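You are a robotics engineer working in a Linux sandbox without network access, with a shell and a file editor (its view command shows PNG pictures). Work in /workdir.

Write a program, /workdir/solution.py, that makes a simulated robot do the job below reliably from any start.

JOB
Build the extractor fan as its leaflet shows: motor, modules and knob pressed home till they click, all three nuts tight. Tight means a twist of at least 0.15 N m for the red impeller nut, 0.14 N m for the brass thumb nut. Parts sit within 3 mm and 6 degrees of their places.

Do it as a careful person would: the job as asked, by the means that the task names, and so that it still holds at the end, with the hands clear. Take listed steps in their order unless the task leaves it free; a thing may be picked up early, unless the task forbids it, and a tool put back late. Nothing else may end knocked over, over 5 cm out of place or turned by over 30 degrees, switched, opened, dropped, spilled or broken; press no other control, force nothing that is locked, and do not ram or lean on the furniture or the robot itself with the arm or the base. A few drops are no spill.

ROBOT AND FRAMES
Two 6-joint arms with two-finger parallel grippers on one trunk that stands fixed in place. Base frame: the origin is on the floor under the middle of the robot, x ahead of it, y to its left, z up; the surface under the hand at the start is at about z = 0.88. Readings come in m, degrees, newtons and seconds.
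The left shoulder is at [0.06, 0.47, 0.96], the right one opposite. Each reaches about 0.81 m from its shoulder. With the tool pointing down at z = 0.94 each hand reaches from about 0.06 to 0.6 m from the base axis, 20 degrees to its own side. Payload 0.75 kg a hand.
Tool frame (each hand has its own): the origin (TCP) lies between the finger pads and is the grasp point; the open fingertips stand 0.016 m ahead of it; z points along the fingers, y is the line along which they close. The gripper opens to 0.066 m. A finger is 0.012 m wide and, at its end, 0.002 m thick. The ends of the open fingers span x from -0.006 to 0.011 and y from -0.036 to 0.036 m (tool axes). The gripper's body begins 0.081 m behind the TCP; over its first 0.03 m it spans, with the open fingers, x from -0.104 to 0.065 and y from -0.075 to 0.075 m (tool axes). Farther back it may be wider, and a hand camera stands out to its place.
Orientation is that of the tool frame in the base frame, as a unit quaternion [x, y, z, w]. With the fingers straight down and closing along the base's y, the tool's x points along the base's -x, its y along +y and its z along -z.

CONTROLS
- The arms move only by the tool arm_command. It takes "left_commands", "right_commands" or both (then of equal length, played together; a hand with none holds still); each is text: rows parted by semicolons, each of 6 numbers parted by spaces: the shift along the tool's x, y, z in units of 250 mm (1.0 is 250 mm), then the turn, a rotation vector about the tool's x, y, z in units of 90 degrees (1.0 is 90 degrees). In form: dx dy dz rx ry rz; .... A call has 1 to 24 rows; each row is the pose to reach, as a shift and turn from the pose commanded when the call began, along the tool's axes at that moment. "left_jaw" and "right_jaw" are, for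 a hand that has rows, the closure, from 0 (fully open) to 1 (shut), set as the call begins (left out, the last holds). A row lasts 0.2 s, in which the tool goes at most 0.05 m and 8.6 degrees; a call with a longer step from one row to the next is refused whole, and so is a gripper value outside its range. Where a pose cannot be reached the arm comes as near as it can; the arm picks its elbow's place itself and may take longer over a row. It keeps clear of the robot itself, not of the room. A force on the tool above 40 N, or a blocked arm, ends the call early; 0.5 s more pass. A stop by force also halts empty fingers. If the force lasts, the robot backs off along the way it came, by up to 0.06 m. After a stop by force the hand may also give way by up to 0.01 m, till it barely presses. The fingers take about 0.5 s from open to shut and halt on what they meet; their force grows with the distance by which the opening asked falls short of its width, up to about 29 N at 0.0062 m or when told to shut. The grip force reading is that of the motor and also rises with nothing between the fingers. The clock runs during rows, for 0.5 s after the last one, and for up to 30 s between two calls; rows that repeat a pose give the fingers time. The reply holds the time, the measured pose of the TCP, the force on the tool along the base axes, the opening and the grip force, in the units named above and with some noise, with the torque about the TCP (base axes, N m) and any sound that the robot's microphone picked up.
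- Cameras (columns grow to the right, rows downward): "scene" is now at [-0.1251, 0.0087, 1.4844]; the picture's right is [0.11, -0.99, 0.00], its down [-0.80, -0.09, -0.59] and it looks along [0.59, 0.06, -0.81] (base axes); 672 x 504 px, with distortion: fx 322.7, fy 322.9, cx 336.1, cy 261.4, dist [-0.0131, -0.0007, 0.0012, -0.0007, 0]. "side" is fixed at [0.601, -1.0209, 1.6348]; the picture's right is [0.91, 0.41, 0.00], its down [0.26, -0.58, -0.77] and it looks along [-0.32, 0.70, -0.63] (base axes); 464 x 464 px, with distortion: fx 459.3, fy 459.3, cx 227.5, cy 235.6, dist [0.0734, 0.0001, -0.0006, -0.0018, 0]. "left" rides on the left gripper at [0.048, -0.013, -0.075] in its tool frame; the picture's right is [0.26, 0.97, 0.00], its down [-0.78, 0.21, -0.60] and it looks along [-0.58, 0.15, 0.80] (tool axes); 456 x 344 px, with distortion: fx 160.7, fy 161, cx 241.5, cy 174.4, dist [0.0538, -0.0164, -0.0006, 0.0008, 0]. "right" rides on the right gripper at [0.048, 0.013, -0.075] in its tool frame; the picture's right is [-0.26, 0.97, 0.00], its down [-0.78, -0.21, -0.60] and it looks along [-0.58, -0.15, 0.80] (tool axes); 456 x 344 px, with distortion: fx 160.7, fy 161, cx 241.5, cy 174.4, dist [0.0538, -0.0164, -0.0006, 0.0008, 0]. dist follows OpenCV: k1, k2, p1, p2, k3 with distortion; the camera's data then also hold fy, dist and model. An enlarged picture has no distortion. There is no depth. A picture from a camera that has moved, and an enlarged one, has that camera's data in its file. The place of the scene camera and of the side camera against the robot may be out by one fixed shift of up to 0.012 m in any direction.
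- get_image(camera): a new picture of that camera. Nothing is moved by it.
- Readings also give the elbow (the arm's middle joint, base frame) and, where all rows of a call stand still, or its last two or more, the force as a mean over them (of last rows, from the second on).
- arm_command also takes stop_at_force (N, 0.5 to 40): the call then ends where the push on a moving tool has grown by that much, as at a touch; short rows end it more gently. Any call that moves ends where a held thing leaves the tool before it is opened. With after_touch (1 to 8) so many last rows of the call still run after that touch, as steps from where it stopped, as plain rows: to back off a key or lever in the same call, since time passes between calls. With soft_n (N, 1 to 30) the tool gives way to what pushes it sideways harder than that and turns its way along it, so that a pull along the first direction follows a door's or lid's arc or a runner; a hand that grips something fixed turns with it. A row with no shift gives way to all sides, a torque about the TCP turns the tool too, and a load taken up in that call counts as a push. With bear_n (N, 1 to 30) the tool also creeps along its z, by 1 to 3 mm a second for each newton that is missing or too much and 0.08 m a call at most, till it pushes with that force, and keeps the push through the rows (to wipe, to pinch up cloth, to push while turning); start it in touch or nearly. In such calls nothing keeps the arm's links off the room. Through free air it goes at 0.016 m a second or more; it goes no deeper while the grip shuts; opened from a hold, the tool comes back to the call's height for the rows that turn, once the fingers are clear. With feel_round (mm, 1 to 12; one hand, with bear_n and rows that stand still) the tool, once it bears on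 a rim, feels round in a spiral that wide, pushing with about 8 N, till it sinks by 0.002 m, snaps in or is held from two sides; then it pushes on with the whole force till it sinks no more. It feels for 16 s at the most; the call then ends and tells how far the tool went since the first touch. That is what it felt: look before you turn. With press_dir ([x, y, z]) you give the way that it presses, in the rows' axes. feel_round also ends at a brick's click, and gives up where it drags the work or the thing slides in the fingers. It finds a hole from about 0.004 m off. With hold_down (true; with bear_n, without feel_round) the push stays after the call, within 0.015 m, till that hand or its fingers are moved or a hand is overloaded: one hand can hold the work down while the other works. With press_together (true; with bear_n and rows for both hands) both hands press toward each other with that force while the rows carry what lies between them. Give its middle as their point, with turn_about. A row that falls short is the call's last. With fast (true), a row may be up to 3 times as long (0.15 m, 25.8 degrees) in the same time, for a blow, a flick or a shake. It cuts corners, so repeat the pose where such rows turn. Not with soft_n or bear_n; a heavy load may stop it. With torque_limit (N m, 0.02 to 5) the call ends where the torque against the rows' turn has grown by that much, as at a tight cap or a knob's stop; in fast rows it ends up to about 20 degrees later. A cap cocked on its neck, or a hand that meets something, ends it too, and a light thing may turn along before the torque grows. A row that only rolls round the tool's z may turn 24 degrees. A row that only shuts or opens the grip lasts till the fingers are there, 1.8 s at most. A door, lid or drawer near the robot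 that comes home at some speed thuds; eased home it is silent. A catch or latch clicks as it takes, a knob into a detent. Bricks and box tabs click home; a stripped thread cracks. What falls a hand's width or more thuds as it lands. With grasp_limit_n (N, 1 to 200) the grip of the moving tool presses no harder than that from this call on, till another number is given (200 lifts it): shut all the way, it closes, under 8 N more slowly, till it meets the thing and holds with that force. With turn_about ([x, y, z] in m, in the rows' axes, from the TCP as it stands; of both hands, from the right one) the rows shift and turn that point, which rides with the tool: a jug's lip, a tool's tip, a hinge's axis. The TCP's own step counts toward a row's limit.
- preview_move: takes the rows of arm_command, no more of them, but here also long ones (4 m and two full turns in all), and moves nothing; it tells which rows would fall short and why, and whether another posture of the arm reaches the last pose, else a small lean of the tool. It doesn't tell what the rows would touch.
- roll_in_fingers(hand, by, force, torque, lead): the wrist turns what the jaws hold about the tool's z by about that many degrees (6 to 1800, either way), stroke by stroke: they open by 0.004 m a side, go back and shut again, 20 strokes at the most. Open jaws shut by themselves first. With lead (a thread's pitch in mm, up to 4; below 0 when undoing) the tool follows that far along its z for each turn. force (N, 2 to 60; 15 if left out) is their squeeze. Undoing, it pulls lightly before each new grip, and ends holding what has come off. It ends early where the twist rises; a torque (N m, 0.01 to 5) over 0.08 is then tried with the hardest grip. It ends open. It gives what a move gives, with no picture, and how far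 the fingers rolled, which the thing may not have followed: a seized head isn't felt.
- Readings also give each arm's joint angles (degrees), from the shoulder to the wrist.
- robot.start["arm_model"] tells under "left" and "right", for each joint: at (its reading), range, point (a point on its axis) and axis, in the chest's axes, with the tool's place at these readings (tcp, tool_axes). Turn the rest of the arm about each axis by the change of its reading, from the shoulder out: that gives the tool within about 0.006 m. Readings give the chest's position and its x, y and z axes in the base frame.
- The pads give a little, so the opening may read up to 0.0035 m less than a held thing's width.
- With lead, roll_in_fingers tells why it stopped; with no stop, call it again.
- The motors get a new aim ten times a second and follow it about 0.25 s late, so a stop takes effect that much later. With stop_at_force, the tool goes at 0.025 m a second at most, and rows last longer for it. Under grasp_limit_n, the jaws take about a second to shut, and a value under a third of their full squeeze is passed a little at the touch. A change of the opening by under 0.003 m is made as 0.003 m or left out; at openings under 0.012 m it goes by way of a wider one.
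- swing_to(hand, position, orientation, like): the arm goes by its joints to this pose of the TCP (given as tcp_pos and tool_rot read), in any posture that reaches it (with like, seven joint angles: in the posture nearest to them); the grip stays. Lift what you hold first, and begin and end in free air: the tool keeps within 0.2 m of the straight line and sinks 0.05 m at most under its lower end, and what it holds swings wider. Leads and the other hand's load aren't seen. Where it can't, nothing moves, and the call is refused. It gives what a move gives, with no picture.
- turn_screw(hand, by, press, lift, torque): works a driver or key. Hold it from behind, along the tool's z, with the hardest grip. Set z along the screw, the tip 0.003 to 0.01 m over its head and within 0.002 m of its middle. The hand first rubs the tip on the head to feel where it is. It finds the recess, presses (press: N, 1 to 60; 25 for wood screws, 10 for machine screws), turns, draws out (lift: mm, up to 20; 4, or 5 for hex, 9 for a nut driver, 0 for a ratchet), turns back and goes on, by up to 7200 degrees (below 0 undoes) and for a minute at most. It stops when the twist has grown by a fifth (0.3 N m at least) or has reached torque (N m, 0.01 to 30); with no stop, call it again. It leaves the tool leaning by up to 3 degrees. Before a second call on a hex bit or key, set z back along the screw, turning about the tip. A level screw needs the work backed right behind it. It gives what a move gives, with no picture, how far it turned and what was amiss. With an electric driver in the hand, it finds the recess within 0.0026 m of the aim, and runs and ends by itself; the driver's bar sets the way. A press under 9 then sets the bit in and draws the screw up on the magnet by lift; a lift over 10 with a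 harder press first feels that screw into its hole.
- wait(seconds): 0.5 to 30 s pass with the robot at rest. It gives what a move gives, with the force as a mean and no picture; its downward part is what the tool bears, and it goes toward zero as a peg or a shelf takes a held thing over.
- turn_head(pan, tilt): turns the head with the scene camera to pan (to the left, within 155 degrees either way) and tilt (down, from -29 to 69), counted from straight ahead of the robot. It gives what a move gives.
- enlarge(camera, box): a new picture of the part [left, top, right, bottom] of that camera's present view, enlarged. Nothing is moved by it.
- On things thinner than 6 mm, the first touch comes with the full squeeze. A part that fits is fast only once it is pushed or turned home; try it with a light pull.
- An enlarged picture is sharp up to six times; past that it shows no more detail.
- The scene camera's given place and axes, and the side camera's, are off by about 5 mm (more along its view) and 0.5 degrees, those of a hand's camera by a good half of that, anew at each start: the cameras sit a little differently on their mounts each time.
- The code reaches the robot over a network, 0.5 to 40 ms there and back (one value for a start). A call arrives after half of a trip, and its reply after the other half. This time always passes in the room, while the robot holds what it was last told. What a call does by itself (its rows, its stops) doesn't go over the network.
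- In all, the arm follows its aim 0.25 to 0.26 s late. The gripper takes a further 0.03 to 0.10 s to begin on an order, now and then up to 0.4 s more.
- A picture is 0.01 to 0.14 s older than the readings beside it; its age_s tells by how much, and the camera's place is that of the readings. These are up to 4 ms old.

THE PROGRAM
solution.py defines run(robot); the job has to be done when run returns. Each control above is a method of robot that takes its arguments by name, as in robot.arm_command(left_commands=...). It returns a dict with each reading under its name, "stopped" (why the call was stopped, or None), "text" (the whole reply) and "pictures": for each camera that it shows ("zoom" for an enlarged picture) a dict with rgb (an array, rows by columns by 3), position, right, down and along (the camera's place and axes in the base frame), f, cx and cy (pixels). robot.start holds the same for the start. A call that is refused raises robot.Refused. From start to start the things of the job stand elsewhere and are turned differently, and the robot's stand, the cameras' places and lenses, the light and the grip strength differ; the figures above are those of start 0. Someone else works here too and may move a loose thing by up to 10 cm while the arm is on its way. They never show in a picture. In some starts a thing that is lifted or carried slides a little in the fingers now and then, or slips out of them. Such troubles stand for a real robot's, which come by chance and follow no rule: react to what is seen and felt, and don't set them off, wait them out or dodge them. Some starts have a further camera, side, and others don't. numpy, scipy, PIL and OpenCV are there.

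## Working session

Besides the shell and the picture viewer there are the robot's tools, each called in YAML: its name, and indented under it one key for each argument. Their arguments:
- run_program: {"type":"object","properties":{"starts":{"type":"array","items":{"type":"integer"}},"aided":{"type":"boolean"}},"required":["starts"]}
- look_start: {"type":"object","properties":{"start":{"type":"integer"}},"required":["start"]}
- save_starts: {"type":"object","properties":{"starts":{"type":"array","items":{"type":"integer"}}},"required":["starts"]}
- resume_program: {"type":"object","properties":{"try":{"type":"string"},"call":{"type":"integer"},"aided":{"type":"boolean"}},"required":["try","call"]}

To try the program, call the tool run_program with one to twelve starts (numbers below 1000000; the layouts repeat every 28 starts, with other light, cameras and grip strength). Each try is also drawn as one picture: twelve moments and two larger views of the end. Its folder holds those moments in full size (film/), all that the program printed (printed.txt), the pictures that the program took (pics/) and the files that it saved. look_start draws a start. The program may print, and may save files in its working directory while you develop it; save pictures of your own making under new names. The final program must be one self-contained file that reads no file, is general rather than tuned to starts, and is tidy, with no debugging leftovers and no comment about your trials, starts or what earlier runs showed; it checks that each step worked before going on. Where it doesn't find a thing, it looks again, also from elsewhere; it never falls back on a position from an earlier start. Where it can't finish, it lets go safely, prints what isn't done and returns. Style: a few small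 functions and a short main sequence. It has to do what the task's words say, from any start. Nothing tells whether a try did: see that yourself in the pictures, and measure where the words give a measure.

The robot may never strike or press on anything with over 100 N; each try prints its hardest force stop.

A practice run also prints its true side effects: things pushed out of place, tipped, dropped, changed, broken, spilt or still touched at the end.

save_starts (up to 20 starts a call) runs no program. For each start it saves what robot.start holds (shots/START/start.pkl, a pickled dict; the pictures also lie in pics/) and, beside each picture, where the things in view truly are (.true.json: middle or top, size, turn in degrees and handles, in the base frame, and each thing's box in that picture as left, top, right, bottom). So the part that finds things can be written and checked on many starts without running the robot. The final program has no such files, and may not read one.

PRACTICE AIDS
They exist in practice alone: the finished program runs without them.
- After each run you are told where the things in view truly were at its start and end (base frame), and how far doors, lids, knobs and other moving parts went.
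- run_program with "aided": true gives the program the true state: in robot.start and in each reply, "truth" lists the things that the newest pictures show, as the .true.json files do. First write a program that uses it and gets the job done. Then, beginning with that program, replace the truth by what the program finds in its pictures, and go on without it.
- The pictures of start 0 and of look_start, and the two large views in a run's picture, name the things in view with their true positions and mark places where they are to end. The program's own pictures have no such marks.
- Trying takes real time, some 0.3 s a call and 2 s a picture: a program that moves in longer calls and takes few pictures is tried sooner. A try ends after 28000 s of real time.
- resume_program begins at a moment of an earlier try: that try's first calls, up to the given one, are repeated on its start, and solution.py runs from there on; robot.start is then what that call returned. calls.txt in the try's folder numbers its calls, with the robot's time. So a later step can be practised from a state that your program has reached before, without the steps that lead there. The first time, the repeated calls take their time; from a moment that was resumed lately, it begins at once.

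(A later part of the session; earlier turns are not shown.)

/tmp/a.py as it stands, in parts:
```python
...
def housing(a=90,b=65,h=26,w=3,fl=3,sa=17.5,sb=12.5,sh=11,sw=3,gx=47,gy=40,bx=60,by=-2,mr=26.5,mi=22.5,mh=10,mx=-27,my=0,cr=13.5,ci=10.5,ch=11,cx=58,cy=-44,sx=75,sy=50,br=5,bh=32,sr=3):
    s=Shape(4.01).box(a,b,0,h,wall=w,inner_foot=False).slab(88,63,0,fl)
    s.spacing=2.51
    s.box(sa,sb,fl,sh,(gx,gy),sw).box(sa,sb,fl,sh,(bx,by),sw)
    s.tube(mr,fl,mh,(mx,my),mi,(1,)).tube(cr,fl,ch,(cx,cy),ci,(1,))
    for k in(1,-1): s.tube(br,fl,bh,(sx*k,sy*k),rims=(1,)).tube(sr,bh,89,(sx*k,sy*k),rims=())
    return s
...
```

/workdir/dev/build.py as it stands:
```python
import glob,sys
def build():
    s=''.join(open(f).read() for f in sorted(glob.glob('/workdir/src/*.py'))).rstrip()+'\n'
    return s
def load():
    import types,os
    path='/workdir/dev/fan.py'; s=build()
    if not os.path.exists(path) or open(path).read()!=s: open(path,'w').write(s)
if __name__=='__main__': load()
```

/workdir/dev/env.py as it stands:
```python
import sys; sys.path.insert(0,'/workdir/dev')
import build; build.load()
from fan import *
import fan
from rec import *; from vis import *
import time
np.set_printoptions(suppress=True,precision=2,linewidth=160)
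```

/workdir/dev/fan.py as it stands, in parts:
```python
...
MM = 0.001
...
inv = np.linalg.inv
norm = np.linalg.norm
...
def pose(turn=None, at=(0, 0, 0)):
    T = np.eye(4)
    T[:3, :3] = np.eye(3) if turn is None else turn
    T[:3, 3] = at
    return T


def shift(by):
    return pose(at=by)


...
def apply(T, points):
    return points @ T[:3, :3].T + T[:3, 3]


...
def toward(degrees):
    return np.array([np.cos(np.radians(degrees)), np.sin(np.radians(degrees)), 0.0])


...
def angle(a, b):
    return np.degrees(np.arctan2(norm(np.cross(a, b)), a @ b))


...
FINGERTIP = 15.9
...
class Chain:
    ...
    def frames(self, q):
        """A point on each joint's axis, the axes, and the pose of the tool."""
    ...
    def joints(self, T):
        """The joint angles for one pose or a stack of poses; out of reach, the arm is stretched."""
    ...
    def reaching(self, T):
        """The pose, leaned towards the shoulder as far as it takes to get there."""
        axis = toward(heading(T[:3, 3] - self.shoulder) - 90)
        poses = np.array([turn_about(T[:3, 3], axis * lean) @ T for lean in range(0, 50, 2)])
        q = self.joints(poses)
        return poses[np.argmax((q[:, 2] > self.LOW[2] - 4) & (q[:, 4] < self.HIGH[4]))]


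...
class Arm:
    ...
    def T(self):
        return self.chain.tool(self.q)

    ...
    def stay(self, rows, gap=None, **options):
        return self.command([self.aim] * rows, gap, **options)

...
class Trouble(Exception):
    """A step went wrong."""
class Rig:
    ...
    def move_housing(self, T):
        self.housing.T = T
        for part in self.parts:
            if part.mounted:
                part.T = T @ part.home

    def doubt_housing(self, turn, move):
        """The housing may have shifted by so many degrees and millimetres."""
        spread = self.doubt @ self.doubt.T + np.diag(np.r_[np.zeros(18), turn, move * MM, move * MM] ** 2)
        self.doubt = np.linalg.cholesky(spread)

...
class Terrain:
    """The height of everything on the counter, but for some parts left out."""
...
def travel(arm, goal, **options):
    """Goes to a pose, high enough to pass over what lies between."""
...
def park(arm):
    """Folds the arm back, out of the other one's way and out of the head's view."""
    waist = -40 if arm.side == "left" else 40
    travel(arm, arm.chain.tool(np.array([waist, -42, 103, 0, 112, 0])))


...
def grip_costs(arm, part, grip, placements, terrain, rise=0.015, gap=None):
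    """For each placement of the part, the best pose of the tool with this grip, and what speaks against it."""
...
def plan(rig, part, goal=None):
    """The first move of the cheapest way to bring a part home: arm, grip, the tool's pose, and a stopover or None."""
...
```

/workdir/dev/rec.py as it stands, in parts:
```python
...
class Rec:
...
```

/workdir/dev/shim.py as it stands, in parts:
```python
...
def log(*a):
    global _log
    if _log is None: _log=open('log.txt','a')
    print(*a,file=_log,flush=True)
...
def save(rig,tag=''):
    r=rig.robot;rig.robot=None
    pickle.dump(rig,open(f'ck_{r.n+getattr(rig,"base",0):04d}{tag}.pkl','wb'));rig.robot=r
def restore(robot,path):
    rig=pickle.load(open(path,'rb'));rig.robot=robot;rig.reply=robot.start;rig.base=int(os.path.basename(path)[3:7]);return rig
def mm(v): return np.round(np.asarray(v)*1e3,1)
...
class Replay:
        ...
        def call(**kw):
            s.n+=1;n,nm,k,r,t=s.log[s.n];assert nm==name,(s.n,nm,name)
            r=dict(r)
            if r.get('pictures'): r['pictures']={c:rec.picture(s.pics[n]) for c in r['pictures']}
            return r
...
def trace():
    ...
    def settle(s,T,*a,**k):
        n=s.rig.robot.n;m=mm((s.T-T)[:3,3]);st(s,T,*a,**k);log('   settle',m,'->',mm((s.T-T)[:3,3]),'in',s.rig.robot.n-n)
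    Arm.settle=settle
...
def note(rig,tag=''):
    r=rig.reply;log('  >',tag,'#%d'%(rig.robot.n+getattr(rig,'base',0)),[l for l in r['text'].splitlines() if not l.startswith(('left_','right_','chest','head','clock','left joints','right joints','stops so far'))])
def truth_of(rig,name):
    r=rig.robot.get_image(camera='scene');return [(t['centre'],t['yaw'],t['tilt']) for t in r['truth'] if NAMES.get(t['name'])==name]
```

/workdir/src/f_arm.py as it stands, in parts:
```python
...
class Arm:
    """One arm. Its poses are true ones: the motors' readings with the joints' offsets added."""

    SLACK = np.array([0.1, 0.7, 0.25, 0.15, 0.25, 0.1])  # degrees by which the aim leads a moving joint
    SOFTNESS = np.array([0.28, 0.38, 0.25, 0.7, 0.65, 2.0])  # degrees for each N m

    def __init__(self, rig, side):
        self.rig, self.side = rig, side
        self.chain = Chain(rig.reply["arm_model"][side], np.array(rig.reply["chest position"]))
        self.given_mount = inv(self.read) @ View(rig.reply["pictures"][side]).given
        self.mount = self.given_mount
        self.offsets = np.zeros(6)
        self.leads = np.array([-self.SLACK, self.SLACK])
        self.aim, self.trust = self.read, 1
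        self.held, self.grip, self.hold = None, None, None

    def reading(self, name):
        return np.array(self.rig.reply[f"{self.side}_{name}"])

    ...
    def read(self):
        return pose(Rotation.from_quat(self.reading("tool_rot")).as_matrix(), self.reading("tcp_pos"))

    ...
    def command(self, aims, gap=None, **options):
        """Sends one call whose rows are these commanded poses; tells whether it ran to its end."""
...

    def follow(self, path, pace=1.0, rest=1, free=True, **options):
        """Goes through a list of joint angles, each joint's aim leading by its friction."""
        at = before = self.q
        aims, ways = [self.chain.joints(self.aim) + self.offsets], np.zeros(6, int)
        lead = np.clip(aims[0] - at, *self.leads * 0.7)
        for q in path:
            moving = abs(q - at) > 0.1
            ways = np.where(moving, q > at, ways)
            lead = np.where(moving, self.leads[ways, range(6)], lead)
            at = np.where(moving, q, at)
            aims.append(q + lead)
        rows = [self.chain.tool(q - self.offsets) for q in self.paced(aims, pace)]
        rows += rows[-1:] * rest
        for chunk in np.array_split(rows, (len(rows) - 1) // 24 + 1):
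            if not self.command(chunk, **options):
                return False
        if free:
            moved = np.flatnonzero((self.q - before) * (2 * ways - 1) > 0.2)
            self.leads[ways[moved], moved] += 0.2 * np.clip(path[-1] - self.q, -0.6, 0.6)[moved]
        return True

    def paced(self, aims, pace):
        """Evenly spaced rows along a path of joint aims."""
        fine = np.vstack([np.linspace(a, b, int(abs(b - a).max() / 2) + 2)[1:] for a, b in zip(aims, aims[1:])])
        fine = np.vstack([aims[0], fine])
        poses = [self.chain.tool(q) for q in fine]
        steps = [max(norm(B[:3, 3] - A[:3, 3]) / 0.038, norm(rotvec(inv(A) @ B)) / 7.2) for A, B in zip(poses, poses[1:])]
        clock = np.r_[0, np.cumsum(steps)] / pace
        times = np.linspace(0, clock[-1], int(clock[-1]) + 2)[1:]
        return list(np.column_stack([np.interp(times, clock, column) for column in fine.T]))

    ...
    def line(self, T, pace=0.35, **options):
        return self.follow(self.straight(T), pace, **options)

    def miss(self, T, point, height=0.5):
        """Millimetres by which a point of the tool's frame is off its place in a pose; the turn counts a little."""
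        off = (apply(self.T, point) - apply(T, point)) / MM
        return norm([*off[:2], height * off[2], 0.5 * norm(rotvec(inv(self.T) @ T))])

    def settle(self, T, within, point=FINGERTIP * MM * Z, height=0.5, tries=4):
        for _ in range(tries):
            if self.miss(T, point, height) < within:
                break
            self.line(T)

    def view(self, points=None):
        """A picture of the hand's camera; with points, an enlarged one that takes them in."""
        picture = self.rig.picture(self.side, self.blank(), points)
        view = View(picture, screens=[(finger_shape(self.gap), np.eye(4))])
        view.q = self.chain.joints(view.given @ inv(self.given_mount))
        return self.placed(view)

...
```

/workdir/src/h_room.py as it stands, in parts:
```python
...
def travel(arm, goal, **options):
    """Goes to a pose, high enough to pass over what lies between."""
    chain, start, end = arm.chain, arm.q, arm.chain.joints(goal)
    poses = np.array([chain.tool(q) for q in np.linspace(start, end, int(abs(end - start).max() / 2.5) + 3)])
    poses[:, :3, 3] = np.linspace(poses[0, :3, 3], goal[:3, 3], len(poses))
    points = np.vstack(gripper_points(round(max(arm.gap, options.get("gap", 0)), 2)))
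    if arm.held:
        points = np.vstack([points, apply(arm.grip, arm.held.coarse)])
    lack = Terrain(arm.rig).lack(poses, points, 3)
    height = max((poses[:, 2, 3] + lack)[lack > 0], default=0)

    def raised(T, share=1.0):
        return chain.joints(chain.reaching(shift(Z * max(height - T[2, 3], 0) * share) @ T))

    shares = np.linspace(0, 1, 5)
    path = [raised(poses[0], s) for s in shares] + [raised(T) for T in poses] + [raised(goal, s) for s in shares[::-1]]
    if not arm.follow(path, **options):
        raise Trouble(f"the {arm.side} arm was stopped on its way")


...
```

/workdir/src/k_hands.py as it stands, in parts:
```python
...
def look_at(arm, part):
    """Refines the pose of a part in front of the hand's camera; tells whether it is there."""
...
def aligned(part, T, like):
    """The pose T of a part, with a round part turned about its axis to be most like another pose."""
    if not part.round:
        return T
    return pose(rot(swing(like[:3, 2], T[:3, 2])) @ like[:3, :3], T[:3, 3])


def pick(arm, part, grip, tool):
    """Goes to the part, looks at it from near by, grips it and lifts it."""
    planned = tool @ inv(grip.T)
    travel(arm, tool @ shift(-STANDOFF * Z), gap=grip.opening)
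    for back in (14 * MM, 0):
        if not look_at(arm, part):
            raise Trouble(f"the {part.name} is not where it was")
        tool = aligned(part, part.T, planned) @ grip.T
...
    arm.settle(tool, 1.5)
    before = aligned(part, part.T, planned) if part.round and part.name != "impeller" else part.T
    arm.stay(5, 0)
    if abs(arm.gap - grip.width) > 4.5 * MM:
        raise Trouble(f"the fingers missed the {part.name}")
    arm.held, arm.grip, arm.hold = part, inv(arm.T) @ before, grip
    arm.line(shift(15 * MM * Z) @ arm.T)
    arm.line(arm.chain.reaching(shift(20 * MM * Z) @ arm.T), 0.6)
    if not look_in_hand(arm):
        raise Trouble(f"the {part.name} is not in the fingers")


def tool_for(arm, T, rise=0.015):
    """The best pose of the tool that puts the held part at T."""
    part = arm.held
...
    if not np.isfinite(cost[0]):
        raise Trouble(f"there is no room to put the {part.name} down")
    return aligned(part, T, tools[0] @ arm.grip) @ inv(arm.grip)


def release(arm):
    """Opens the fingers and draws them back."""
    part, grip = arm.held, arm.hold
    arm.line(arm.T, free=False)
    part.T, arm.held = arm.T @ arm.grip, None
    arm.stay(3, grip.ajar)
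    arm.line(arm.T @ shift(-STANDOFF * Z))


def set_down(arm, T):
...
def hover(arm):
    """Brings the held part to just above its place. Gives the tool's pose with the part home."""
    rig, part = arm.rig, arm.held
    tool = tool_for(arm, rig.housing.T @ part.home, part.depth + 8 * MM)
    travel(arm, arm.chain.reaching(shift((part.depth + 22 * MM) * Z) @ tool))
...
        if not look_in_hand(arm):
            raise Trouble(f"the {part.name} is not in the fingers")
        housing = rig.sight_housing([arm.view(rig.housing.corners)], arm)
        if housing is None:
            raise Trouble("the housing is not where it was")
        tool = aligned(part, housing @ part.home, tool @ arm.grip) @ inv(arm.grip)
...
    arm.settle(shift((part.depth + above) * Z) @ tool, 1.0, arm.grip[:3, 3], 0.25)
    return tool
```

```bash
cd /workdir && python3 - <<'E'
p='src/f_arm.py';s=open(p).read()
s=s.replace("""    SLACK = np.array([0.1, 0.7, 0.25, 0.15, 0.25, 0.1])  # degrees by which the aim leads a moving joint
""","")
s=s.replace("""        self.leads = np.array([-self.SLACK, self.SLACK])
""","""        self.trim = np.zeros(6)
""")
a=s.index("    def follow(self");b=s.index("    def paced")
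s=s[:a]+'''    def slack(self):
        """Degrees by which the aim of a joint must lead it, either way, to overcome its friction."""
        load = norm(self.chain.frames(self.q)[0][4, :2] - self.chain.shoulder[:2])
        return np.array([[-0.07, -0.3 - 2.2 * load, -0.3, -0.06, -0.2, -0.05], [0.07, 0.35 + load, 0.25, 0.06, 0.2, 0.05]])

    def follow(self, path, pace=1.0, rest=1, learn=0.0, **options):
        """Goes through a list of joint angles; with learn, that share of the error is made up for from then on."""
        at, slack = self.q, self.slack()
        aims = [self.chain.joints(self.aim) + self.offsets]
        lead = np.clip(aims[0] - at - self.trim, *slack * 0.6)
        for q in path:
            moving = abs(q - at) > 0.08
            lead = np.where(moving, np.where(q > at, slack[1], slack[0]), lead)
            at = np.where(moving, q, at)
            aims.append(q + lead + self.trim)
        rows = [self.chain.tool(q - self.offsets) for q in self.paced(aims, pace)]
        rows += rows[-1:] * rest
        for chunk in np.array_split(rows, (len(rows) - 1) // 24 + 1):
            if not self.command(chunk, **options):
                return False
        self.trim = self.trim + learn * np.clip(path[-1] - self.q, -1, 1)
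        return True

'''+s[b:]
a=s.index("    def settle(self");b=s.index("    def view(self")
s=s[:a]+'''    def settle(self, T, back, within, point=FINGERTIP * MM * Z, height=0.5, tries=4):
        """Comes to a pose, and anew from a step back, till it is met well enough."""
        for k in range(tries):
            if k:
                self.line(shift(back) @ T, rest=0)
            self.line(T, 0.15, learn=0.5)
            if self.miss(T, point, height) < within:
                break

'''+s[b:]
open(p,'w').write(s)
p='src/h_room.py';s=open(p).read()
s=s.replace("""    if not arm.follow(path, **options):""","""    arm.trim = arm.trim / 2
    if not arm.follow(path, learn=0.3, **options):""")
open(p,'w').write(s)
p='src/k_hands.py';s=open(p).read()
s=s.replace(", free=False","")
s=s.replace("""        arm.line(tool @ shift(-back * Z))
    arm.settle(tool, 1.5)
""","""        arm.settle(tool @ shift(-back * Z), -6 * MM * tool[:3, 2], 6 if back else 1.6)
""")
a=s.index("        arm.line(shift((part.depth + above) * Z) @ tool)")
s=s[:a]+'''        arm.settle(shift((part.depth + above) * Z) @ tool, 6 * MM * Z, within, arm.grip[:3, 3], 0.3)
    return tool


def seek(arm, tool, radii):
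    """Circles with a light push on the rim."""
    turns = np.arange(len(radii)) * 52
    poses = [shift(toward(a) * r * MM) @ tool for a, r in zip(turns, radii)] + [tool]
    lead = arm.chain.joints(arm.aim) + arm.offsets - arm.chain.joints(tool)
    arm.command([arm.chain.tool(arm.chain.joints(T) + lead - arm.offsets) for T in poses])
'''
s=s.replace("for above in (10 * MM, 4 * MM):","for above, within in ((12 * MM, 3), (4 * MM, 1.3)):")
open(p,'w').write(s)
p='dev/shim.py';s=open(p).read()
s=s.replace("st(s,T,*a,**k);log('   settle',m,'->',","st(s,T,*a,**k);log('   settle',")
open(p,'w').write(s)
E
ls runs/012_start0/*.pkl
cat > solution.py <<'E'
exec(open('/workdir/dev/env.py').read())
import shim
from shim import *
def run(robot):
    robot=Rec(robot);rig=restore(robot,glob.glob('/workdir/runs/012_start0/ck_011*_picked.pkl')[0]);trace()
    for a in rig.arms: a.trim=np.zeros(6)
    arm=rig.arms[1];part=arm.held
    for k,(dx,dy) in enumerate([(0,0),(0,0),(0,0),(1.5,0),(0,1.5),(-1.5,0),(0,-1.5),(2,2),(-2,-2),(-2,2),(2,-2)]):
        tool=fan.hover(arm)
        def where(): return mm(apply(arm.T,arm.grip[:3,3])-apply(tool,arm.grip[:3,3])-part.depth*Z)
        aim=shift(np.array([dx,dy,0])*MM+part.depth*Z)@tool
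        if dx or dy: arm.line(shift(3*MM*Z)@aim)
        w=where();T=shift(-6*MM*Z)@aim
        arm.line(T,0.05);log('TRY',dx,dy,w,where(),arm.reading('wrist_force'))
        for radii in (np.linspace(1,2,14),np.linspace(2,3,14),np.linspace(3,4.5,20)):
            if where()[2]<-2.5: break
            fan.seek(arm,T,radii);log('TRY seek',where(),arm.reading('wrist_force'))
        arm.line(shift(20*MM*Z)@aim);rig.doubt_housing(1,1.5)
E
```

```text
runs/012_start0/ck_0025.pkl
runs/012_start0/ck_0034_picked.pkl
runs/012_start0/ck_0045_hover.pkl
runs/012_start0/ck_0053_done.pkl
runs/012_start0/ck_0063_picked.pkl
runs/012_start0/ck_0082_picked.pkl
runs/012_start0/ck_0091_hover.pkl
runs/012_start0/ck_0099_done.pkl
runs/012_start0/ck_0109_picked.pkl
runs/012_start0/ck_0121_hover.pkl
runs/012_start0/ck_0130_done.pkl
runs/012_start0/ck_0139_picked.pkl
runs/012_start0/ck_0159_picked.pkl
runs/012_start0/ck_0170_hover.pkl
runs/012_start0/log.pkl
```

resume_program:
  try: "012_start0"
  call: 110
  aided: true

```text
start 0: the program crashed; ended at 133 s after 0 calls; force stops 0; side effects: xf wheel is still touched; picture: runs/013_start0/film.png
truly, at the start (base frame, m): fan housing middle [0.332, 0.02, 0.934], turned -90.0 degrees; grey duct ring middle [0.377, -0.155, 0.913], turned -90.0 degrees; black impeller middle [0.384, -0.284, 0.903], turned -90.0 degrees; fan cover middle [0.388, 0.356, 0.922], turned -144.0 degrees; fan motor middle [0.27, -0.125, 0.92], turned -90.0 degrees; red impeller nut middle [0.227, -0.271, 0.897], turned 6.0 degrees; blue timer module middle [0.387, 0.155, 0.931], turned -90.0 degrees; green humidity module middle [0.223, 0.236, 0.898], turned 152.0 degrees; yellow capacitor middle [0.425, 0.004, 0.899], turned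 10.0 degrees; brass thumb nut middle [0.268, -0.197, 0.895], turned -107.0 degrees; brass thumb nut middle [0.224, -0.036, 0.895], turned 62.0 degrees; blue timer knob middle [0.303, -0.245, 0.896], turned -35.0 degrees; fan parts board middle [0.332, 0.01, 0.884], turned -90.0 degrees; tooth mug middle [0.494, 0.165, 0.928], turned 0.0 degrees; toothbrush middle [0.471, -0.035, 0.888], turned -92.0 degrees; toothbrush middle [0.504, -0.025, 0.888], turned -88.0 degrees
truly, at the end (base frame, m): fan housing middle [0.334, 0.018, 0.934], turned -90.0 degrees; grey duct ring middle [0.335, 0.046, 0.917], turned -1.0 degrees; black impeller middle [0.356, -0.12, 1.022], turned 25.0 degrees; fan cover middle [0.388, 0.356, 0.922], turned -144.0 degrees; fan motor middle [0.335, 0.045, 0.924], turned -134.0 degrees; red impeller nut middle [0.227, -0.271, 0.897], turned 6.0 degrees; blue timer module middle [0.387, 0.155, 0.931], turned -90.0 degrees; green humidity module middle [0.223, 0.236, 0.898], turned 152.0 degrees; yellow capacitor middle [0.428, 0.004, 0.899], turned 10.0 degrees; brass thumb nut middle [0.268, -0.197, 0.895], turned -107.0 degrees; brass thumb nut middle [0.224, -0.036, 0.895], turned 62.0 degrees; blue timer knob middle [0.303, -0.245, 0.896], turned -35.0 degrees; fan parts board middle [0.332, 0.01, 0.884], turned -90.0 degrees; toothbrush middle [0.471, -0.035, 0.888], turned -92.0 degrees; dental retainer middle [0.489, -0.2, 0.885], turned 0.0 degrees; ultraviolet steriliser start button middle [0.553, -0.12, 0.912], slid to -0.0 (shut 0.0, open 0.003)
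truly, parts that move: ultraviolet steriliser start button slides from 0 (shut) to 3 (open) mm: -0 at the start, -0 to -0 on the way, -0 at the end; counter top left drawer slides from 0 (shut) to 391 (open) mm: 0 at the start, 0 to 0 on the way, 0 at the end; ultrasonic cleaner start button slides from 0 (shut) to 3 (open) mm: -0 at the start, -0 to -0 on the way, -0 at the end
Traceback (most recent call last):
  File "solution.py", line 5, in run
    robot=Rec(robot);rig=restore(robot,glob.glob('/workdir/runs/012_start0/ck_011*_picked.pkl')[0]);trace()
                                       ~~~~~~~~~~~~~~~~~~~~~~~~~~~~~~~~~~~~~~~~~~~~~~~~~~~~~~~~^^^
IndexError: list index out of range
```

```bash
cd /workdir && sed -n '107,112p' runs/012_start0/calls.txt | cut -c1-150; sed -i 's/ck_011\*_picked/ck_0109_picked/' solution.py
```

```text
107 127.4 s arm_command
108 128.3 s arm_command
109 128.3 s enlarge
110 132.8 s arm_command
111 137.1 s arm_command
112 137.1 s enlarge
```

resume_program:
  try: "012_start0"
  call: 109
  aided: true

```text
start 0: the program ran to its end; ended at 307 s after 128 calls; force stops 0; side effects: xf wheel is still touched; picture: runs/014_start0/film.png
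truly, at the start (base frame, m): fan housing middle [0.332, 0.02, 0.934], turned -90.0 degrees; grey duct ring middle [0.377, -0.155, 0.913], turned -90.0 degrees; black impeller middle [0.384, -0.284, 0.903], turned -90.0 degrees; fan cover middle [0.388, 0.356, 0.922], turned -144.0 degrees; fan motor middle [0.27, -0.125, 0.92], turned -90.0 degrees; red impeller nut middle [0.227, -0.271, 0.897], turned 6.0 degrees; blue timer module middle [0.387, 0.155, 0.931], turned -90.0 degrees; green humidity module middle [0.223, 0.236, 0.898], turned 152.0 degrees; yellow capacitor middle [0.425, 0.004, 0.899], turned 10.0 degrees; brass thumb nut middle [0.268, -0.197, 0.895], turned -107.0 degrees; brass thumb nut middle [0.224, -0.036, 0.895], turned 62.0 degrees; blue timer knob middle [0.303, -0.245, 0.896], turned -35.0 degrees; fan parts board middle [0.332, 0.01, 0.884], turned -90.0 degrees; tooth mug middle [0.494, 0.165, 0.928], turned 0.0 degrees; toothbrush middle [0.471, -0.035, 0.888], turned -92.0 degrees; toothbrush middle [0.504, -0.025, 0.888], turned -88.0 degrees
truly, at the end (base frame, m): fan housing middle [0.334, 0.018, 0.934], turned -90.0 degrees; grey duct ring middle [0.334, 0.046, 0.917], turned -1.0 degrees; black impeller middle [0.337, 0.043, 0.986], turned -179.0 degrees; fan cover middle [0.389, 0.356, 0.922], turned -144.0 degrees; fan motor middle [0.334, 0.045, 0.924], turned -134.0 degrees; red impeller nut middle [0.227, -0.271, 0.897], turned 6.0 degrees; blue timer module middle [0.387, 0.155, 0.931], turned -90.0 degrees; green humidity module middle [0.223, 0.236, 0.898], turned 152.0 degrees; yellow capacitor middle [0.428, 0.004, 0.899], turned 10.0 degrees; brass thumb nut middle [0.268, -0.197, 0.895], turned -107.0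 degrees; brass thumb nut middle [0.224, -0.036, 0.895], turned 62.0 degrees; blue timer knob middle [0.303, -0.245, 0.896], turned -35.0 degrees; fan parts board middle [0.332, 0.01, 0.884], turned -90.0 degrees; toothbrush middle [0.471, -0.035, 0.888], turned -92.0 degrees; toothbrush middle [0.504, -0.025, 0.888], turned -88.0 degrees; tooth mug middle [0.494, 0.165, 0.928], turned 0.0 degrees
truly, parts that move: ultraviolet steriliser start button slides from 0 (shut) to 3 (open) mm: -0 at the start, -0 to -0 on the way, -0 at the end; counter top left drawer slides from 0 (shut) to 391 (open) mm: 0 at the start, 0 to 0 on the way, 0 at the end; ultrasonic cleaner start button slides from 0 (shut) to 3 (open) mm: -0 at the start, -0 to -0 on the way, -0 at the end
```

```bash
cd /workdir && grep "TRY\|settle" runs/014_start0/log.txt | cut -c1-200; grep look_in runs/014_start0/log.txt | sed -n '1p;$p'; grep housing runs/014_start0/log.txt | sed -n '1,3p;$p'
```

```text
   settle [-1.   1.2  2.2] in 1
   settle [-0.3  0.7 -3.2] in 1
TRY 0 0 [-0.3  0.5  0.7] [  0.4  -0.3 -10.5] [13.8 29.1  4.6]
   settle [ 0.1 -0.2 -3.4] in 1
   settle [ 0.1 -0.2 -0.4] in 1
TRY 0 0 [ 0.1 -0.3  3.6] [ 0.2 -0.2 -3.9] [13.5 26.   5.1]
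   settle [-0.6  0.2 -0.6] in 1
   settle [-0.1  0.5  0. ] in 1
TRY 0 0 [-0.1  0.4  4. ] [ 0.3 -0.3 -3.8] [11.9 19.1  3.2]
   settle [ 1.2 -0.4 -0.4] in 1
   settle [0.7 0.1 0.3] in 1
TRY 1.5 0 [0.2 0.1 2.4] [ 0.7 -0.5 -5.9] [ 5.  10.  -2.8]
   settle [-0.1  0.1 -0.5] in 1
   settle [-0.2  0.5 -0.1] in 1
TRY 0 1.5 [0.2 1.2 2.5] [ 0.8  1.2 -0.2] [15.4 23.5  9.3]
TRY seek [-0.4  0.7  0.3] [ 1.4  2.2 -3.4]
TRY seek [-0.7  0.7  2.5] [-4.8 -8.4 -7.2]
TRY seek [-2.3  1.8  5.8] [ -8.6 -14.8  -7.8]
   settle [-1.   0.6  0.4] in 1
   settle [-0.2 -0.1 -0. ] in 1
TRY -1.5 0 [-0.4 -0.2  3.2] [-0.2 -0.4  0. ] [15.9 25.3  7.9]
TRY seek [-0.6 -0.4  0.9] [-5.6 -9.1 -9.1]
TRY seek [-0.6 -0.7  5.4] [ -6.4 -12.3  -9.1]
TRY seek [-2.5 -0.5  5.4] [ -6.8 -13.8  -8. ]
   settle [-0.   0.2 -1.8] in 1
   settle [-0.3  0.1  0.3] in 1
TRY 0 -1.5 [ 0.7 -1.7  3.1] [ 0.9 -0.8 -0.4] [15.1 26.5  6.4]
TRY seek [ 0.5 -2.1  0.4] [-2.9 -2.9 -5.3]
TRY seek [ 1.7 -3.1  3.8] [ -7.5 -11.9  -7.1]
TRY seek [-0.5 -1.8  7.2] [ -9.  -13.4  -7.4]
   settle [ 0.8  0.1 -2.9] in 1
   settle [ 0.  -0.6  1.1] in 1
TRY 2 2 [1.4 2.3 3.4] [2.  4.1 1. ] [10.5 17.3 16.5]
TRY seek [2.  4.3 1. ] [-5.3 -9.   1.7]
TRY seek [2.  3.8 1. ] [-13.1 -21.6  -5. ]
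TRY seek [2.6 2.9 1. ] [-13.1 -21.7  -4.2]
   settle [0.2 0.1 0.8] in 1
   settle [-0.1 -0.1  0.3] in 1
TRY -2 -2 [-2.8 -1.7  3.3] [-2.4 -0.6  1.3] [11.1 20.4 10.6]
TRY seek [-2.9 -2.2  1.2] [-2.4 -3.4 -1.6]
TRY seek [-2.9 -2.8  2.8] [ -9.3 -15.2  -8. ]
TRY seek [-3.6 -1.9  6.3] [-11.3 -18.5  -7.6]
   settle [-0.1  0.1  0. ] in 1
   settle [0.1 0.2 2.4] in 1
TRY -2 2 [-0.7  1.   2.4] [0.2 1.2 0.4] [5.2 8.9 1.7]
TRY seek [-1.8  2.1  1.5] [-3.  -6.9 -5.2]
TRY seek [-2.4  0.9  2.7] [ -7.8 -13.   -6.4]
TRY seek [-3.4  1.9  6.7] [ -9.  -16.5  -8.7]
   settle [-0.4 -0.2 -1.2] in 1
   settle [ 0.3 -0.   2.1] in 1
TRY 2 -2 [ 2.1 -1.2  1.1] [ 1.  -0.8 -1.6] [13.5 22.3  5.9]
TRY seek [ 0.7 -1.1 -4.2] [-3.6 -4.9 -8.6]
 136.9 look_in_hand 0.61 n=255 gap 30.9 [0.1 0.2 0.5] mm [-0.4 -0.2 -0. ] deg
 297.7 look_in_hand 0.58 n=259 gap 30.9 [1.2 0.3 1.6] mm [-0.1 -3.4  0. ] deg
   housing right 0.75 n=615 [ 1.9  1.6 -0.1] mm [-0.   0.  -0.2] deg
   housing right 0.74 n=649 [0. 0. 0.] mm [-0.  0.  0.] deg
   housing right 0.75 n=657 [ 0.2 -0.1  0. ] mm [-0.1  0.  -0. ] deg
   housing right 0.75 n=634 [ 0.1 -0.1  0. ] mm [-0. -0.  0.] deg
```

```bash
cd /workdir
cat > solution.py <<'E'
exec(open('/workdir/dev/env.py').read())
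import shim
from shim import *
def run(robot):
    robot=Rec(robot);rig=restore(robot,glob.glob('/workdir/runs/012_start0/ck_0109_picked.pkl')[0]);trace()
    for a in rig.arms: a.trim=np.zeros(6)
    arm=rig.arms[1];part=arm.held
    for mode in ('spiral','feel'):
      for k,(dx,dy) in enumerate([(0,2),(-2,0),(2,2),(-2,-2),(2,-2)]):
        tool=fan.hover(arm)
        def where(): return mm(apply(arm.T,arm.grip[:3,3])-apply(tool,arm.grip[:3,3])-part.depth*Z)
        aim=shift(np.array([dx,dy,0])*MM+part.depth*Z)@tool
        arm.line(shift(3*MM*Z)@aim)
        w=where();T=shift(-3*MM*Z)@aim
        arm.line(T,0.05);log('TRY',mode,dx,dy,w,where(),arm.reading('wrist_force'))
        down=list(-arm.T[2,:3])
        for radii in (np.linspace(1,2.5,14),np.linspace(2.5,4,20)):
            if where()[2]<-2.5: break
            if mode=='spiral': arm.command([shift(toward(52*i)*r*MM)@arm.aim for i,r in enumerate([*radii,0])],bear_n=2,press_dir=down)
            else: arm.stay(2,bear_n=3,feel_round=4,press_dir=down)
            log('TRY seek',where(),arm.reading('wrist_force'),rig.reply['clock']);note(rig)
        arm.line(shift((where()[2]+3)*MM*Z)@arm.T if 0 else shift(-where()[2]*MM*Z+8*MM*Z)@arm.T);arm.line(shift(20*MM*Z)@aim);rig.doubt_housing(1,1.5)
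E
```

```text
(no output)
```

resume_program:
  try: "012_start0"
  call: 109
  aided: true

```text
start 0: the program ran to its end; ended at 346 s after 127 calls; force stops 0; side effects: xf wheel is still touched; picture: runs/015_start0/film.png
truly, at the start (base frame, m): fan housing middle [0.332, 0.02, 0.934], turned -90.0 degrees; grey duct ring middle [0.377, -0.155, 0.913], turned -90.0 degrees; black impeller middle [0.384, -0.284, 0.903], turned -90.0 degrees; fan cover middle [0.388, 0.356, 0.922], turned -144.0 degrees; fan motor middle [0.27, -0.125, 0.92], turned -90.0 degrees; red impeller nut middle [0.227, -0.271, 0.897], turned 6.0 degrees; blue timer module middle [0.387, 0.155, 0.931], turned -90.0 degrees; green humidity module middle [0.223, 0.236, 0.898], turned 152.0 degrees; yellow capacitor middle [0.425, 0.004, 0.899], turned 10.0 degrees; brass thumb nut middle [0.268, -0.197, 0.895], turned -107.0 degrees; brass thumb nut middle [0.224, -0.036, 0.895], turned 62.0 degrees; blue timer knob middle [0.303, -0.245, 0.896], turned -35.0 degrees; fan parts board middle [0.332, 0.01, 0.884], turned -90.0 degrees; tooth mug middle [0.494, 0.165, 0.928], turned 0.0 degrees; toothbrush middle [0.471, -0.035, 0.888], turned -92.0 degrees; toothbrush middle [0.504, -0.025, 0.888], turned -88.0 degrees
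truly, at the end (base frame, m): fan housing middle [0.336, 0.0, 0.934], turned -88.0 degrees; grey duct ring middle [0.335, 0.028, 0.917], turned 2.0 degrees; black impeller middle [0.331, 0.026, 0.988], turned -180.0 degrees; fan cover middle [0.389, 0.357, 0.922], turned -144.0 degrees; fan motor middle [0.335, 0.027, 0.924], turned -132.0 degrees; red impeller nut middle [0.227, -0.271, 0.897], turned 6.0 degrees; blue timer module middle [0.387, 0.155, 0.931], turned -90.0 degrees; green humidity module middle [0.223, 0.236, 0.898], turned 152.0 degrees; yellow capacitor middle [0.428, 0.004, 0.899], turned 10.0 degrees; brass thumb nut middle [0.268, -0.197, 0.895], turned -107.0 degrees; brass thumb nut middle [0.224, -0.036, 0.895], turned 62.0 degrees; blue timer knob middle [0.303, -0.245, 0.896], turned -35.0 degrees; fan parts board middle [0.332, 0.01, 0.884], turned -90.0 degrees; toothbrush middle [0.471, -0.035, 0.888], turned -92.0 degrees; toothbrush middle [0.504, -0.025, 0.888], turned -88.0 degrees; tooth mug middle [0.494, 0.165, 0.928], turned 0.0 degrees
truly, parts that move: ultrasonic cleaner start button slides from 0 (shut) to 3 (open) mm: -0 at the start, -0 to -0 on the way, -0 at the end; ultraviolet steriliser start button slides from 0 (shut) to 3 (open) mm: -0 at the start, -0 to -0 on the way, -0 at the end
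```

```bash
cd /workdir && grep "TRY\|look_in\|  > .*\['" runs/015_start0/log.txt | awk '!/look_in/ || (++n%2)' | cut -c1-200
```

```text
 136.9 look_in_hand 0.63 n=255 gap 30.9 [0.1 0.2 0.5] mm [-0.3 -0.2  0. ] deg
TRY spiral 0 2 [0.  2.7 1.9] [0.8 2.6 1.6] [14.1 28.2  8.8]
TRY seek [-0.   1.   3.6] [-10.  -21.2  -7.8] 149.7
TRY seek [0.7 0.6 0.4] [-11.7 -23.7  -7.7] 154.4
 157.4 look_in_hand 0.58 n=255 gap 30.9 [0.3 0.3 0.7] mm [-0.2 -0.8 -0. ] deg
TRY spiral -2 0 [-1.2 -0.6  3.9] [-0.6 -0.2  0.3] [5.8 8.4 0.6]
TRY seek [ -1.   -1.3 -31.2] [ 9.  19.4  4.7] 166.7
 170.1 look_in_hand 0.59 n=255 gap 30.9 [0.3 0.3 0.7] mm [-0.1 -0.7  0. ] deg
TRY spiral 2 2 [1.7 1.7 3.4] [2.2 1.9 1.2] [13.3 26.1  7.6]
TRY seek [2.1 1.5 3.1] [ -8.8 -20.   -8.4] 180.9
TRY seek [3.1 0.5 1.5] [-11.1 -21.5  -7.2] 185.7
 198.0 look_in_hand 0.56 n=255 gap 30.9 [0.4 0.3 0.6] mm [-0.2 -1.4  0. ] deg
TRY spiral -2 -2 [-3.2 -1.9  2.5] [-2.9 -2.   1.2] [ 2.8  4.  11.1]
TRY seek [-3.  -2.8  1.2] [-13.2 -21.1  -6.2] 209.1
TRY seek [ -3.3  -4.9 -35.9] [ -6.8 -11.7  -5.4] 213.8
 217.0 look_in_hand 0.54 n=256 gap 30.9 [0.4 0.3 0.7] mm [-0.3 -1.5  0. ] deg
TRY spiral 2 -2 [ 0.8 -1.5  1.8] [ 0.7 -1.3 -0.1] [14.5 24.9  5.2]
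TRY seek [  0.7  -1.3 -27.1] [ 9.3 18.6  4.5] 225.7
 229.2 look_in_hand 0.57 n=255 gap 30.9 [0.4 0.3 0.7] mm [-0.2 -1.4 -0. ] deg
TRY feel 0 2 [-0.1  1.1  2.6] [-0.   2.4  1.3] [14.1 25.3  7.2]
TRY seek [  0.7   1.3 -36.8] [5.4 8.5 6.9] 243.4
  >  #186 ['the right tool went since the first touch: [0.0008, -0.0017, -0.0382]', 'stopped in row 2 (right hand): it sank and bears again, or is held from two sides; the commanded pose is now the me
 247.6 look_in_hand 0.58 n=259 gap 30.9 [1.6 0.1 0.9] mm [-0.7 -4.2  0. ] deg
TRY feel -2 0 [-0.9 -0.4  3.6] [-0.2 -0.6 -0.9] [12.5 18.8  5.2]
TRY seek [  1.8  -0.5 -37.4] [11.  20.3 11.8] 273.8
  >  #198 ['the right tool went since the first touch: [0.0015, -0.0013, -0.0008]']
 278.0 look_in_hand 0.58 n=243 gap 31.0 [ 2.9 -0.3  1.6] mm [-1.6 -6.8 -0. ] deg
TRY feel 2 2 [0.8 1.1 3.4] [1.7 3.1 0.7] [ 1.8  5.9 10.9]
TRY seek [ 1.3  1.3 -7.6] [ 5.7 10.1  5.9] 288.1
  >  #210 ['the right tool went since the first touch: [-0.0002, -0.0013, -0.0085]', 'stopped in row 2 (right hand): it sank and bears again, or is held from two sides; the commanded pose is now the m
 291.5 look_in_hand 0.60 n=232 gap 30.9 [ 7.3 -0.1  3.1] mm [ -1.3 -18.1  -0. ] deg
TRY feel -2 -2 [-1.2 -2.6  3.1] [-0.5 -1.5 -1.5] [-1.9 -2.2  0.6]
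TRY seek [ -2.2  -2.8 -37.1] [8.6 8.2 7.1] 309.9
  >  #222 ['the right tool went since the first touch: [-0.0006, -0.0003, -0.0151]', 'stopped in row 2 (right hand): it sank and bears again, or is held from two sides; the commanded pose is now the m
 313.7 look_in_hand 0.60 n=234 gap 30.9 [6.9 0.1 3. ] mm [ -0.7 -16.9  -0. ] deg
TRY feel 2 -2 [ 0.5 -1.5  1.5] [ 1.  -0.7 -2.4] [1.2 3.  5.4]
TRY seek [  7.6  -2.2 -37.2] [-2.3 -0.3  9.3] 343.4
  >  #234 ['the right tool went since the first touch: [0.0064, -0.0022, -0.0005]']
```

```bash
cd /workdir
python3 - <<'E'
p='src/k_hands.py';s=open(p).read()
a=s.index("def seek(")
s=s[:a]+'''def height_above(arm, tool):
    """How far the held part is above where it would be with the tool in that pose."""
    return (arm.T @ arm.grip - tool @ arm.grip)[2, 3]


def press(arm, force, rows=8, circle=0):
    """Pushes straight down, if need be in a widening circle of that many millimetres."""
    shifts = [toward(52 * k) * r * MM for k, r in enumerate(np.linspace(0.4, 1, rows - 1) * circle)] + [0 * Z]
    arm.command([shift(s) @ arm.aim for s in shifts], bear_n=force, press_dir=[float(v) for v in -arm.aim[2, :3]])


def enter(arm):
    """Gets the held part into the mouth of its place. Gives the tool's pose with the part home."""
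    part = arm.held
    for circle in (0, 0, 2, 2, 3, 4):
        tool = hover(arm)
        arm.line(shift((part.depth - 6 * MM) * Z) @ tool, 0.05)
        if circle and height_above(arm, tool) > part.depth - 2 * MM:
            press(arm, 3, 18, circle)
        arm.rig.doubt_housing(0.5, 1.5)
        if height_above(arm, tool) < part.depth - 2 * MM:
            return tool
        arm.line(shift((part.depth + 10 * MM) * Z) @ tool)
    raise Trouble(f"the {part.name} does not go in")
'''
s=s.replace("""    travel(arm, arm.chain.reaching(shift((part.depth + 22 * MM) * Z) @ tool))
""","""    if norm((arm.T - tool)[:2, 3]) > 10 * MM:
        travel(arm, arm.chain.reaching(shift((part.depth + 22 * MM) * Z) @ tool))
""")
s=s.replace("""    cost, tools = grip_costs(arm, part, arm.hold, T[None], Terrain(arm.rig), rise, arm.hold.ajar)
""","""    if norm((arm.T @ arm.grip - T)[:2, 3]) < 8 * MM and angle((arm.T @ arm.grip)[:3, 2], T[:3, 2]) < 20:
        return aligned(part, T, arm.T @ arm.grip) @ inv(arm.grip)
    cost, tools = grip_costs(arm, part, arm.hold, T[None], Terrain(arm.rig), rise, arm.hold.ajar)
""")
open(p,'w').write(s)
E
cat > solution.py <<'E'
exec(open('/workdir/dev/env.py').read())
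import shim
from shim import *
def run(robot):
    robot=Rec(robot);rig=restore(robot,glob.glob('/workdir/runs/012_start0/ck_0109_picked.pkl')[0]);trace()
    for a in rig.arms: a.trim=np.zeros(6)
    arm=rig.arms[1];part=arm.held
    tool=enter(arm);log('in',height_above(arm,tool))
    arm.line(shift(-2*MM*Z)@tool,0.15);log('down',height_above(arm,tool),arm.reading('wrist_force'))
    press(arm,4);log('press',height_above(arm,tool),arm.reading('wrist_force'));note(rig)
    fan.release(arm);log(truth_of(rig,part.name),truth_of(rig,'housing'))
    part.mounted=True;rig.doubt_housing(1,2);rig.move_housing(rig.housing.T);save(rig,'_done')
    part=rig.parts[3]
    while True:
        arm,grip,tool,stop=fan.plan(rig,part)
        for o in rig.arms:
            if o is not arm and abs(o.q[1]+42)>5: park(o)
        fan.pick(arm,part,grip,tool);save(rig,'_picked')
        if stop is None: break
        fan.set_down(arm,stop);fan.look_at(arm,part)
    tool=fan.hover(arm);save(rig,'_hover')
    arm.line(shift((part.depth-6*MM)*Z)@tool,0.05);log('nut',height_above(arm,tool),arm.reading('wrist_force'),truth_of(rig,part.name));note(rig)
    for k in range(5):
        rig.call('roll_in_fingers',hand=arm.side,by=(100,360,720,720,720)[k],lead=1.5,torque=0.17);note(rig)
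        log('rolled',height_above(arm,tool),arm.q,arm.gap,arm.reading('wrist_force'),truth_of(rig,part.name),truth_of(rig,'impeller'),truth_of(rig,'motor'),truth_of(rig,'housing'))
        arm.view(part.centre+(part.corners-part.centre)*3)
E
```

```text
(no output)
```

resume_program:
  try: "012_start0"
  call: 109
  aided: true

```text
start 0: the program ran to its end; ended at 368 s after 108 calls; force stops 0; side effects: xf spinner is still touched; picture: runs/016_start0/film.png
truly, at the start (base frame, m): fan housing middle [0.332, 0.02, 0.934], turned -90.0 degrees; grey duct ring middle [0.377, -0.155, 0.913], turned -90.0 degrees; black impeller middle [0.384, -0.284, 0.903], turned -90.0 degrees; fan cover middle [0.388, 0.356, 0.922], turned -144.0 degrees; fan motor middle [0.27, -0.125, 0.92], turned -90.0 degrees; red impeller nut middle [0.227, -0.271, 0.897], turned 6.0 degrees; blue timer module middle [0.387, 0.155, 0.931], turned -90.0 degrees; green humidity module middle [0.223, 0.236, 0.898], turned 152.0 degrees; yellow capacitor middle [0.425, 0.004, 0.899], turned 10.0 degrees; brass thumb nut middle [0.268, -0.197, 0.895], turned -107.0 degrees; brass thumb nut middle [0.224, -0.036, 0.895], turned 62.0 degrees; blue timer knob middle [0.303, -0.245, 0.896], turned -35.0 degrees; fan parts board middle [0.332, 0.01, 0.884], turned -90.0 degrees; tooth mug middle [0.494, 0.165, 0.928], turned 0.0 degrees; toothbrush middle [0.471, -0.035, 0.888], turned -92.0 degrees; toothbrush middle [0.504, -0.025, 0.888], turned -88.0 degrees
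truly, at the end (base frame, m): fan housing middle [0.334, 0.017, 0.934], turned -90.0 degrees; grey duct ring middle [0.334, 0.044, 0.917], turned 0.0 degrees; black impeller middle [0.334, 0.042, 0.933], turned 155.0 degrees; fan cover middle [0.389, 0.356, 0.922], turned -144.0 degrees; fan motor middle [0.333, 0.043, 0.926], turned -89.0 degrees; red impeller nut middle [0.332, 0.041, 0.962], turned 154.0 degrees; blue timer module middle [0.387, 0.155, 0.931], turned -90.0 degrees; green humidity module middle [0.223, 0.236, 0.898], turned 152.0 degrees; yellow capacitor middle [0.428, 0.004, 0.899], turned 10.0 degrees; brass thumb nut middle [0.268, -0.197, 0.895], turned -107.0 degrees; brass thumb nut middle [0.224, -0.036, 0.895], turned 62.0 degrees; blue timer knob middle [0.303, -0.245, 0.896], turned -35.0 degrees; fan parts board middle [0.332, 0.01, 0.884], turned -90.0 degrees; toothbrush middle [0.471, -0.035, 0.888], turned -92.0 degrees; toothbrush middle [0.504, -0.025, 0.888], turned -88.0 degrees; tooth mug middle [0.494, 0.165, 0.928], turned 0.0 degrees
truly, parts that move: ultrasonic cleaner start button slides from 0 (shut) to 3 (open) mm: -0 at the start, -0 to -0 on the way, -0 at the end; ultraviolet steriliser start button slides from 0 (shut) to 3 (open) mm: -0 at the start, -0 to -0 on the way, -0 at the end; counter top left drawer slides from 0 (shut) to 391 (open) mm: 0 at the start, 0 to 0 on the way, 0 at the end; washing machine start button slides from 0 (shut) to 3 (open) mm: -0 at the start, -0 to -0 on the way, -0 at the end
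```

```bash
cd /workdir && grep -v "look_at\|housing [lr]" runs/016_start0/log.txt | cut -c1-620
```

```text
 136.9 look_in_hand 0.61 n=255 gap 30.9 [0.1 0.2 0.5] mm [-0.3 -0.2 -0. ] deg
   settle [-0.9  1.  -3.2] in 1
 138.7 look_in_hand 0.58 n=255 gap 30.9 [0.1 0.2 0.5] mm [-0.3 -0.2  0. ] deg
   settle [-0.7 -0.2 -1.4] in 3
 144.9 look_in_hand 0.58 n=255 gap 30.9 [0.1 0.2 0.5] mm [-0.3 -0.2 -0. ] deg
   settle [ 0.8 -0.6 -1. ] in 1
 146.1 look_in_hand 0.59 n=255 gap 30.9 [0.1 0.2 0.5] mm [-0.3 -0.2  0. ] deg
   settle [0.9 0.  2.6] in 1
 150.9 look_in_hand 0.59 n=255 gap 30.9 [0.1 0.2 0.5] mm [-0.3 -0.2 -0. ] deg
   settle [ 0.7 -0.4 -0.8] in 1
 152.0 look_in_hand 0.58 n=255 gap 30.9 [0.1 0.2 0.5] mm [-0.3 -0.2  0. ] deg
   settle [0.4 0.6 2. ] in 1
in 0.0024392132001626043
down 0.003759576837823353 [ -9.8 -22.7  -5.8]
press 0.002093509216688272 [ -8.9 -19.3   0. ]
  >  #139 []
[([0.335, 0.045, 0.931], 135.0, 0)] [([0.334, 0.018, 0.934], -90.0, 0)]
       plan red nut: right lean 34 h 8 q [ 68.   6. 120. -23.  80. -34.] stop [248.  136.  888.4]
   settle [-0.4  0.8 -0.6] in 1
   settle [-0.2  0.7  1.4] in 1
 180.9 look_in_hand 0.66 n=72 gap 22.6 [-1.2  0.3 -2. ] mm [0.5 0.8 0. ] deg
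 185.0 look_in_hand 0.57 n=82 gap 22.6 [-0.4 -0.6 -5.8] mm [ 2.1 -5.1  0. ] deg
       plan red nut: left lean 0 h 8 q [-62.  12. 104.   2.  65.  12.] stop False
   settle [ 0.2 -1.2  2.4] in 1
   settle [-0.1 -1.1  1.5] in 5
 212.3 look_in_hand 0.51 n=86 gap 23.0 [-0.9  0.5 -0.3] mm [-2.9 -0.7  0. ] deg
 214.8 look_in_hand 0.52 n=86 gap 23.0 [-1.1  0.4 -0.2] mm [-3.2 -0.5  0. ] deg
   settle [ 0.7 -0.2 -6.1] in 1
 217.0 look_in_hand 0.50 n=101 gap 23.0 [-1.1  0.   0.4] mm [-4.9 -2.6  0. ] deg
   settle [ 0.4 -0.7 -0.4] in 3
nut 0.008214821262895522 [ 12.7 -23.3   6.6] [([0.332, 0.044, 0.962], 125.0, 2)]
  >  #187 ['heard: pop']
  >  #188 ['fingers rolled: 100.0', 'strokes: 2']
rolled 0.008147565302384585 [-59.45  33.39  58.29   4.97  90.3  100.3 ] 0.0371 [  7.2 -10.7   0.7] [([0.334, 0.045, 0.962], 27.0, 0)] [([0.333, 0.044, 0.932], 40.0, 0)] [([0.334, 0.045, 0.925], 129.0, 0)] [([0.334, 0.018, 0.934], -90.0, 0)]
  >  #194 ['fingers rolled: 85.0', 'strokes: 4', 'stopped: the arm has no room for the strokes']
rolled -0.003779410032403341 [-59.85  33.24  60.82   5.35  87.37 173.86] 0.0306 [ 10.7 -15.4   8.3] [([0.332, 0.043, 0.962], -57.0, 2)] [([0.331, 0.044, 0.932], -46.0, 2)] [([0.333, 0.044, 0.925], 46.0, 2)] [([0.334, 0.018, 0.934], -90.0, 0)]
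  >  #200 ['fingers rolled: 3.0', 'strokes: 3', 'stopped: the arm has no room for the strokes']
rolled -0.0033656563091187808 [-59.9   33.29  60.7    5.71  87.81 156.48] 0.0308 [  5.9 -10.9   2.8] [([0.333, 0.043, 0.962], -59.0, 1)] [([0.332, 0.044, 0.932], -46.0, 1)] [([0.333, 0.044, 0.925], 44.0, 1)] [([0.334, 0.018, 0.934], -90.0, 0)]
  >  #206 ['fingers rolled: 94.0', 'strokes: 3', 'stopped: the grip shut on nothing']
rolled 0.0009309233231049596 [-59.88  33.2   60.04   5.44  88.73 100.25] 0.0229 [-3.6  6.3  0.8] [([0.334, 0.043, 0.962], -140.0, 1)] [([0.335, 0.045, 0.932], -153.0, 1)] [([0.334, 0.044, 0.925], -37.0, 1)] [([0.334, 0.017, 0.934], -90.0, 0)]
  >  #212 ['fingers rolled: 53.0', 'strokes: 4', 'stopped: the arm has no room for the strokes']
rolled 0.0010872747125194593 [-60.13  33.22  60.     6.23  88.13 173.89] 0.0232 [  7.2 -10.1   6.6] [([0.332, 0.041, 0.962], 154.0, 3)] [([0.334, 0.042, 0.933], 155.0, 3)] [([0.333, 0.043, 0.926], -89.0, 3)] [([0.334, 0.017, 0.934], -90.0, 0)]
```

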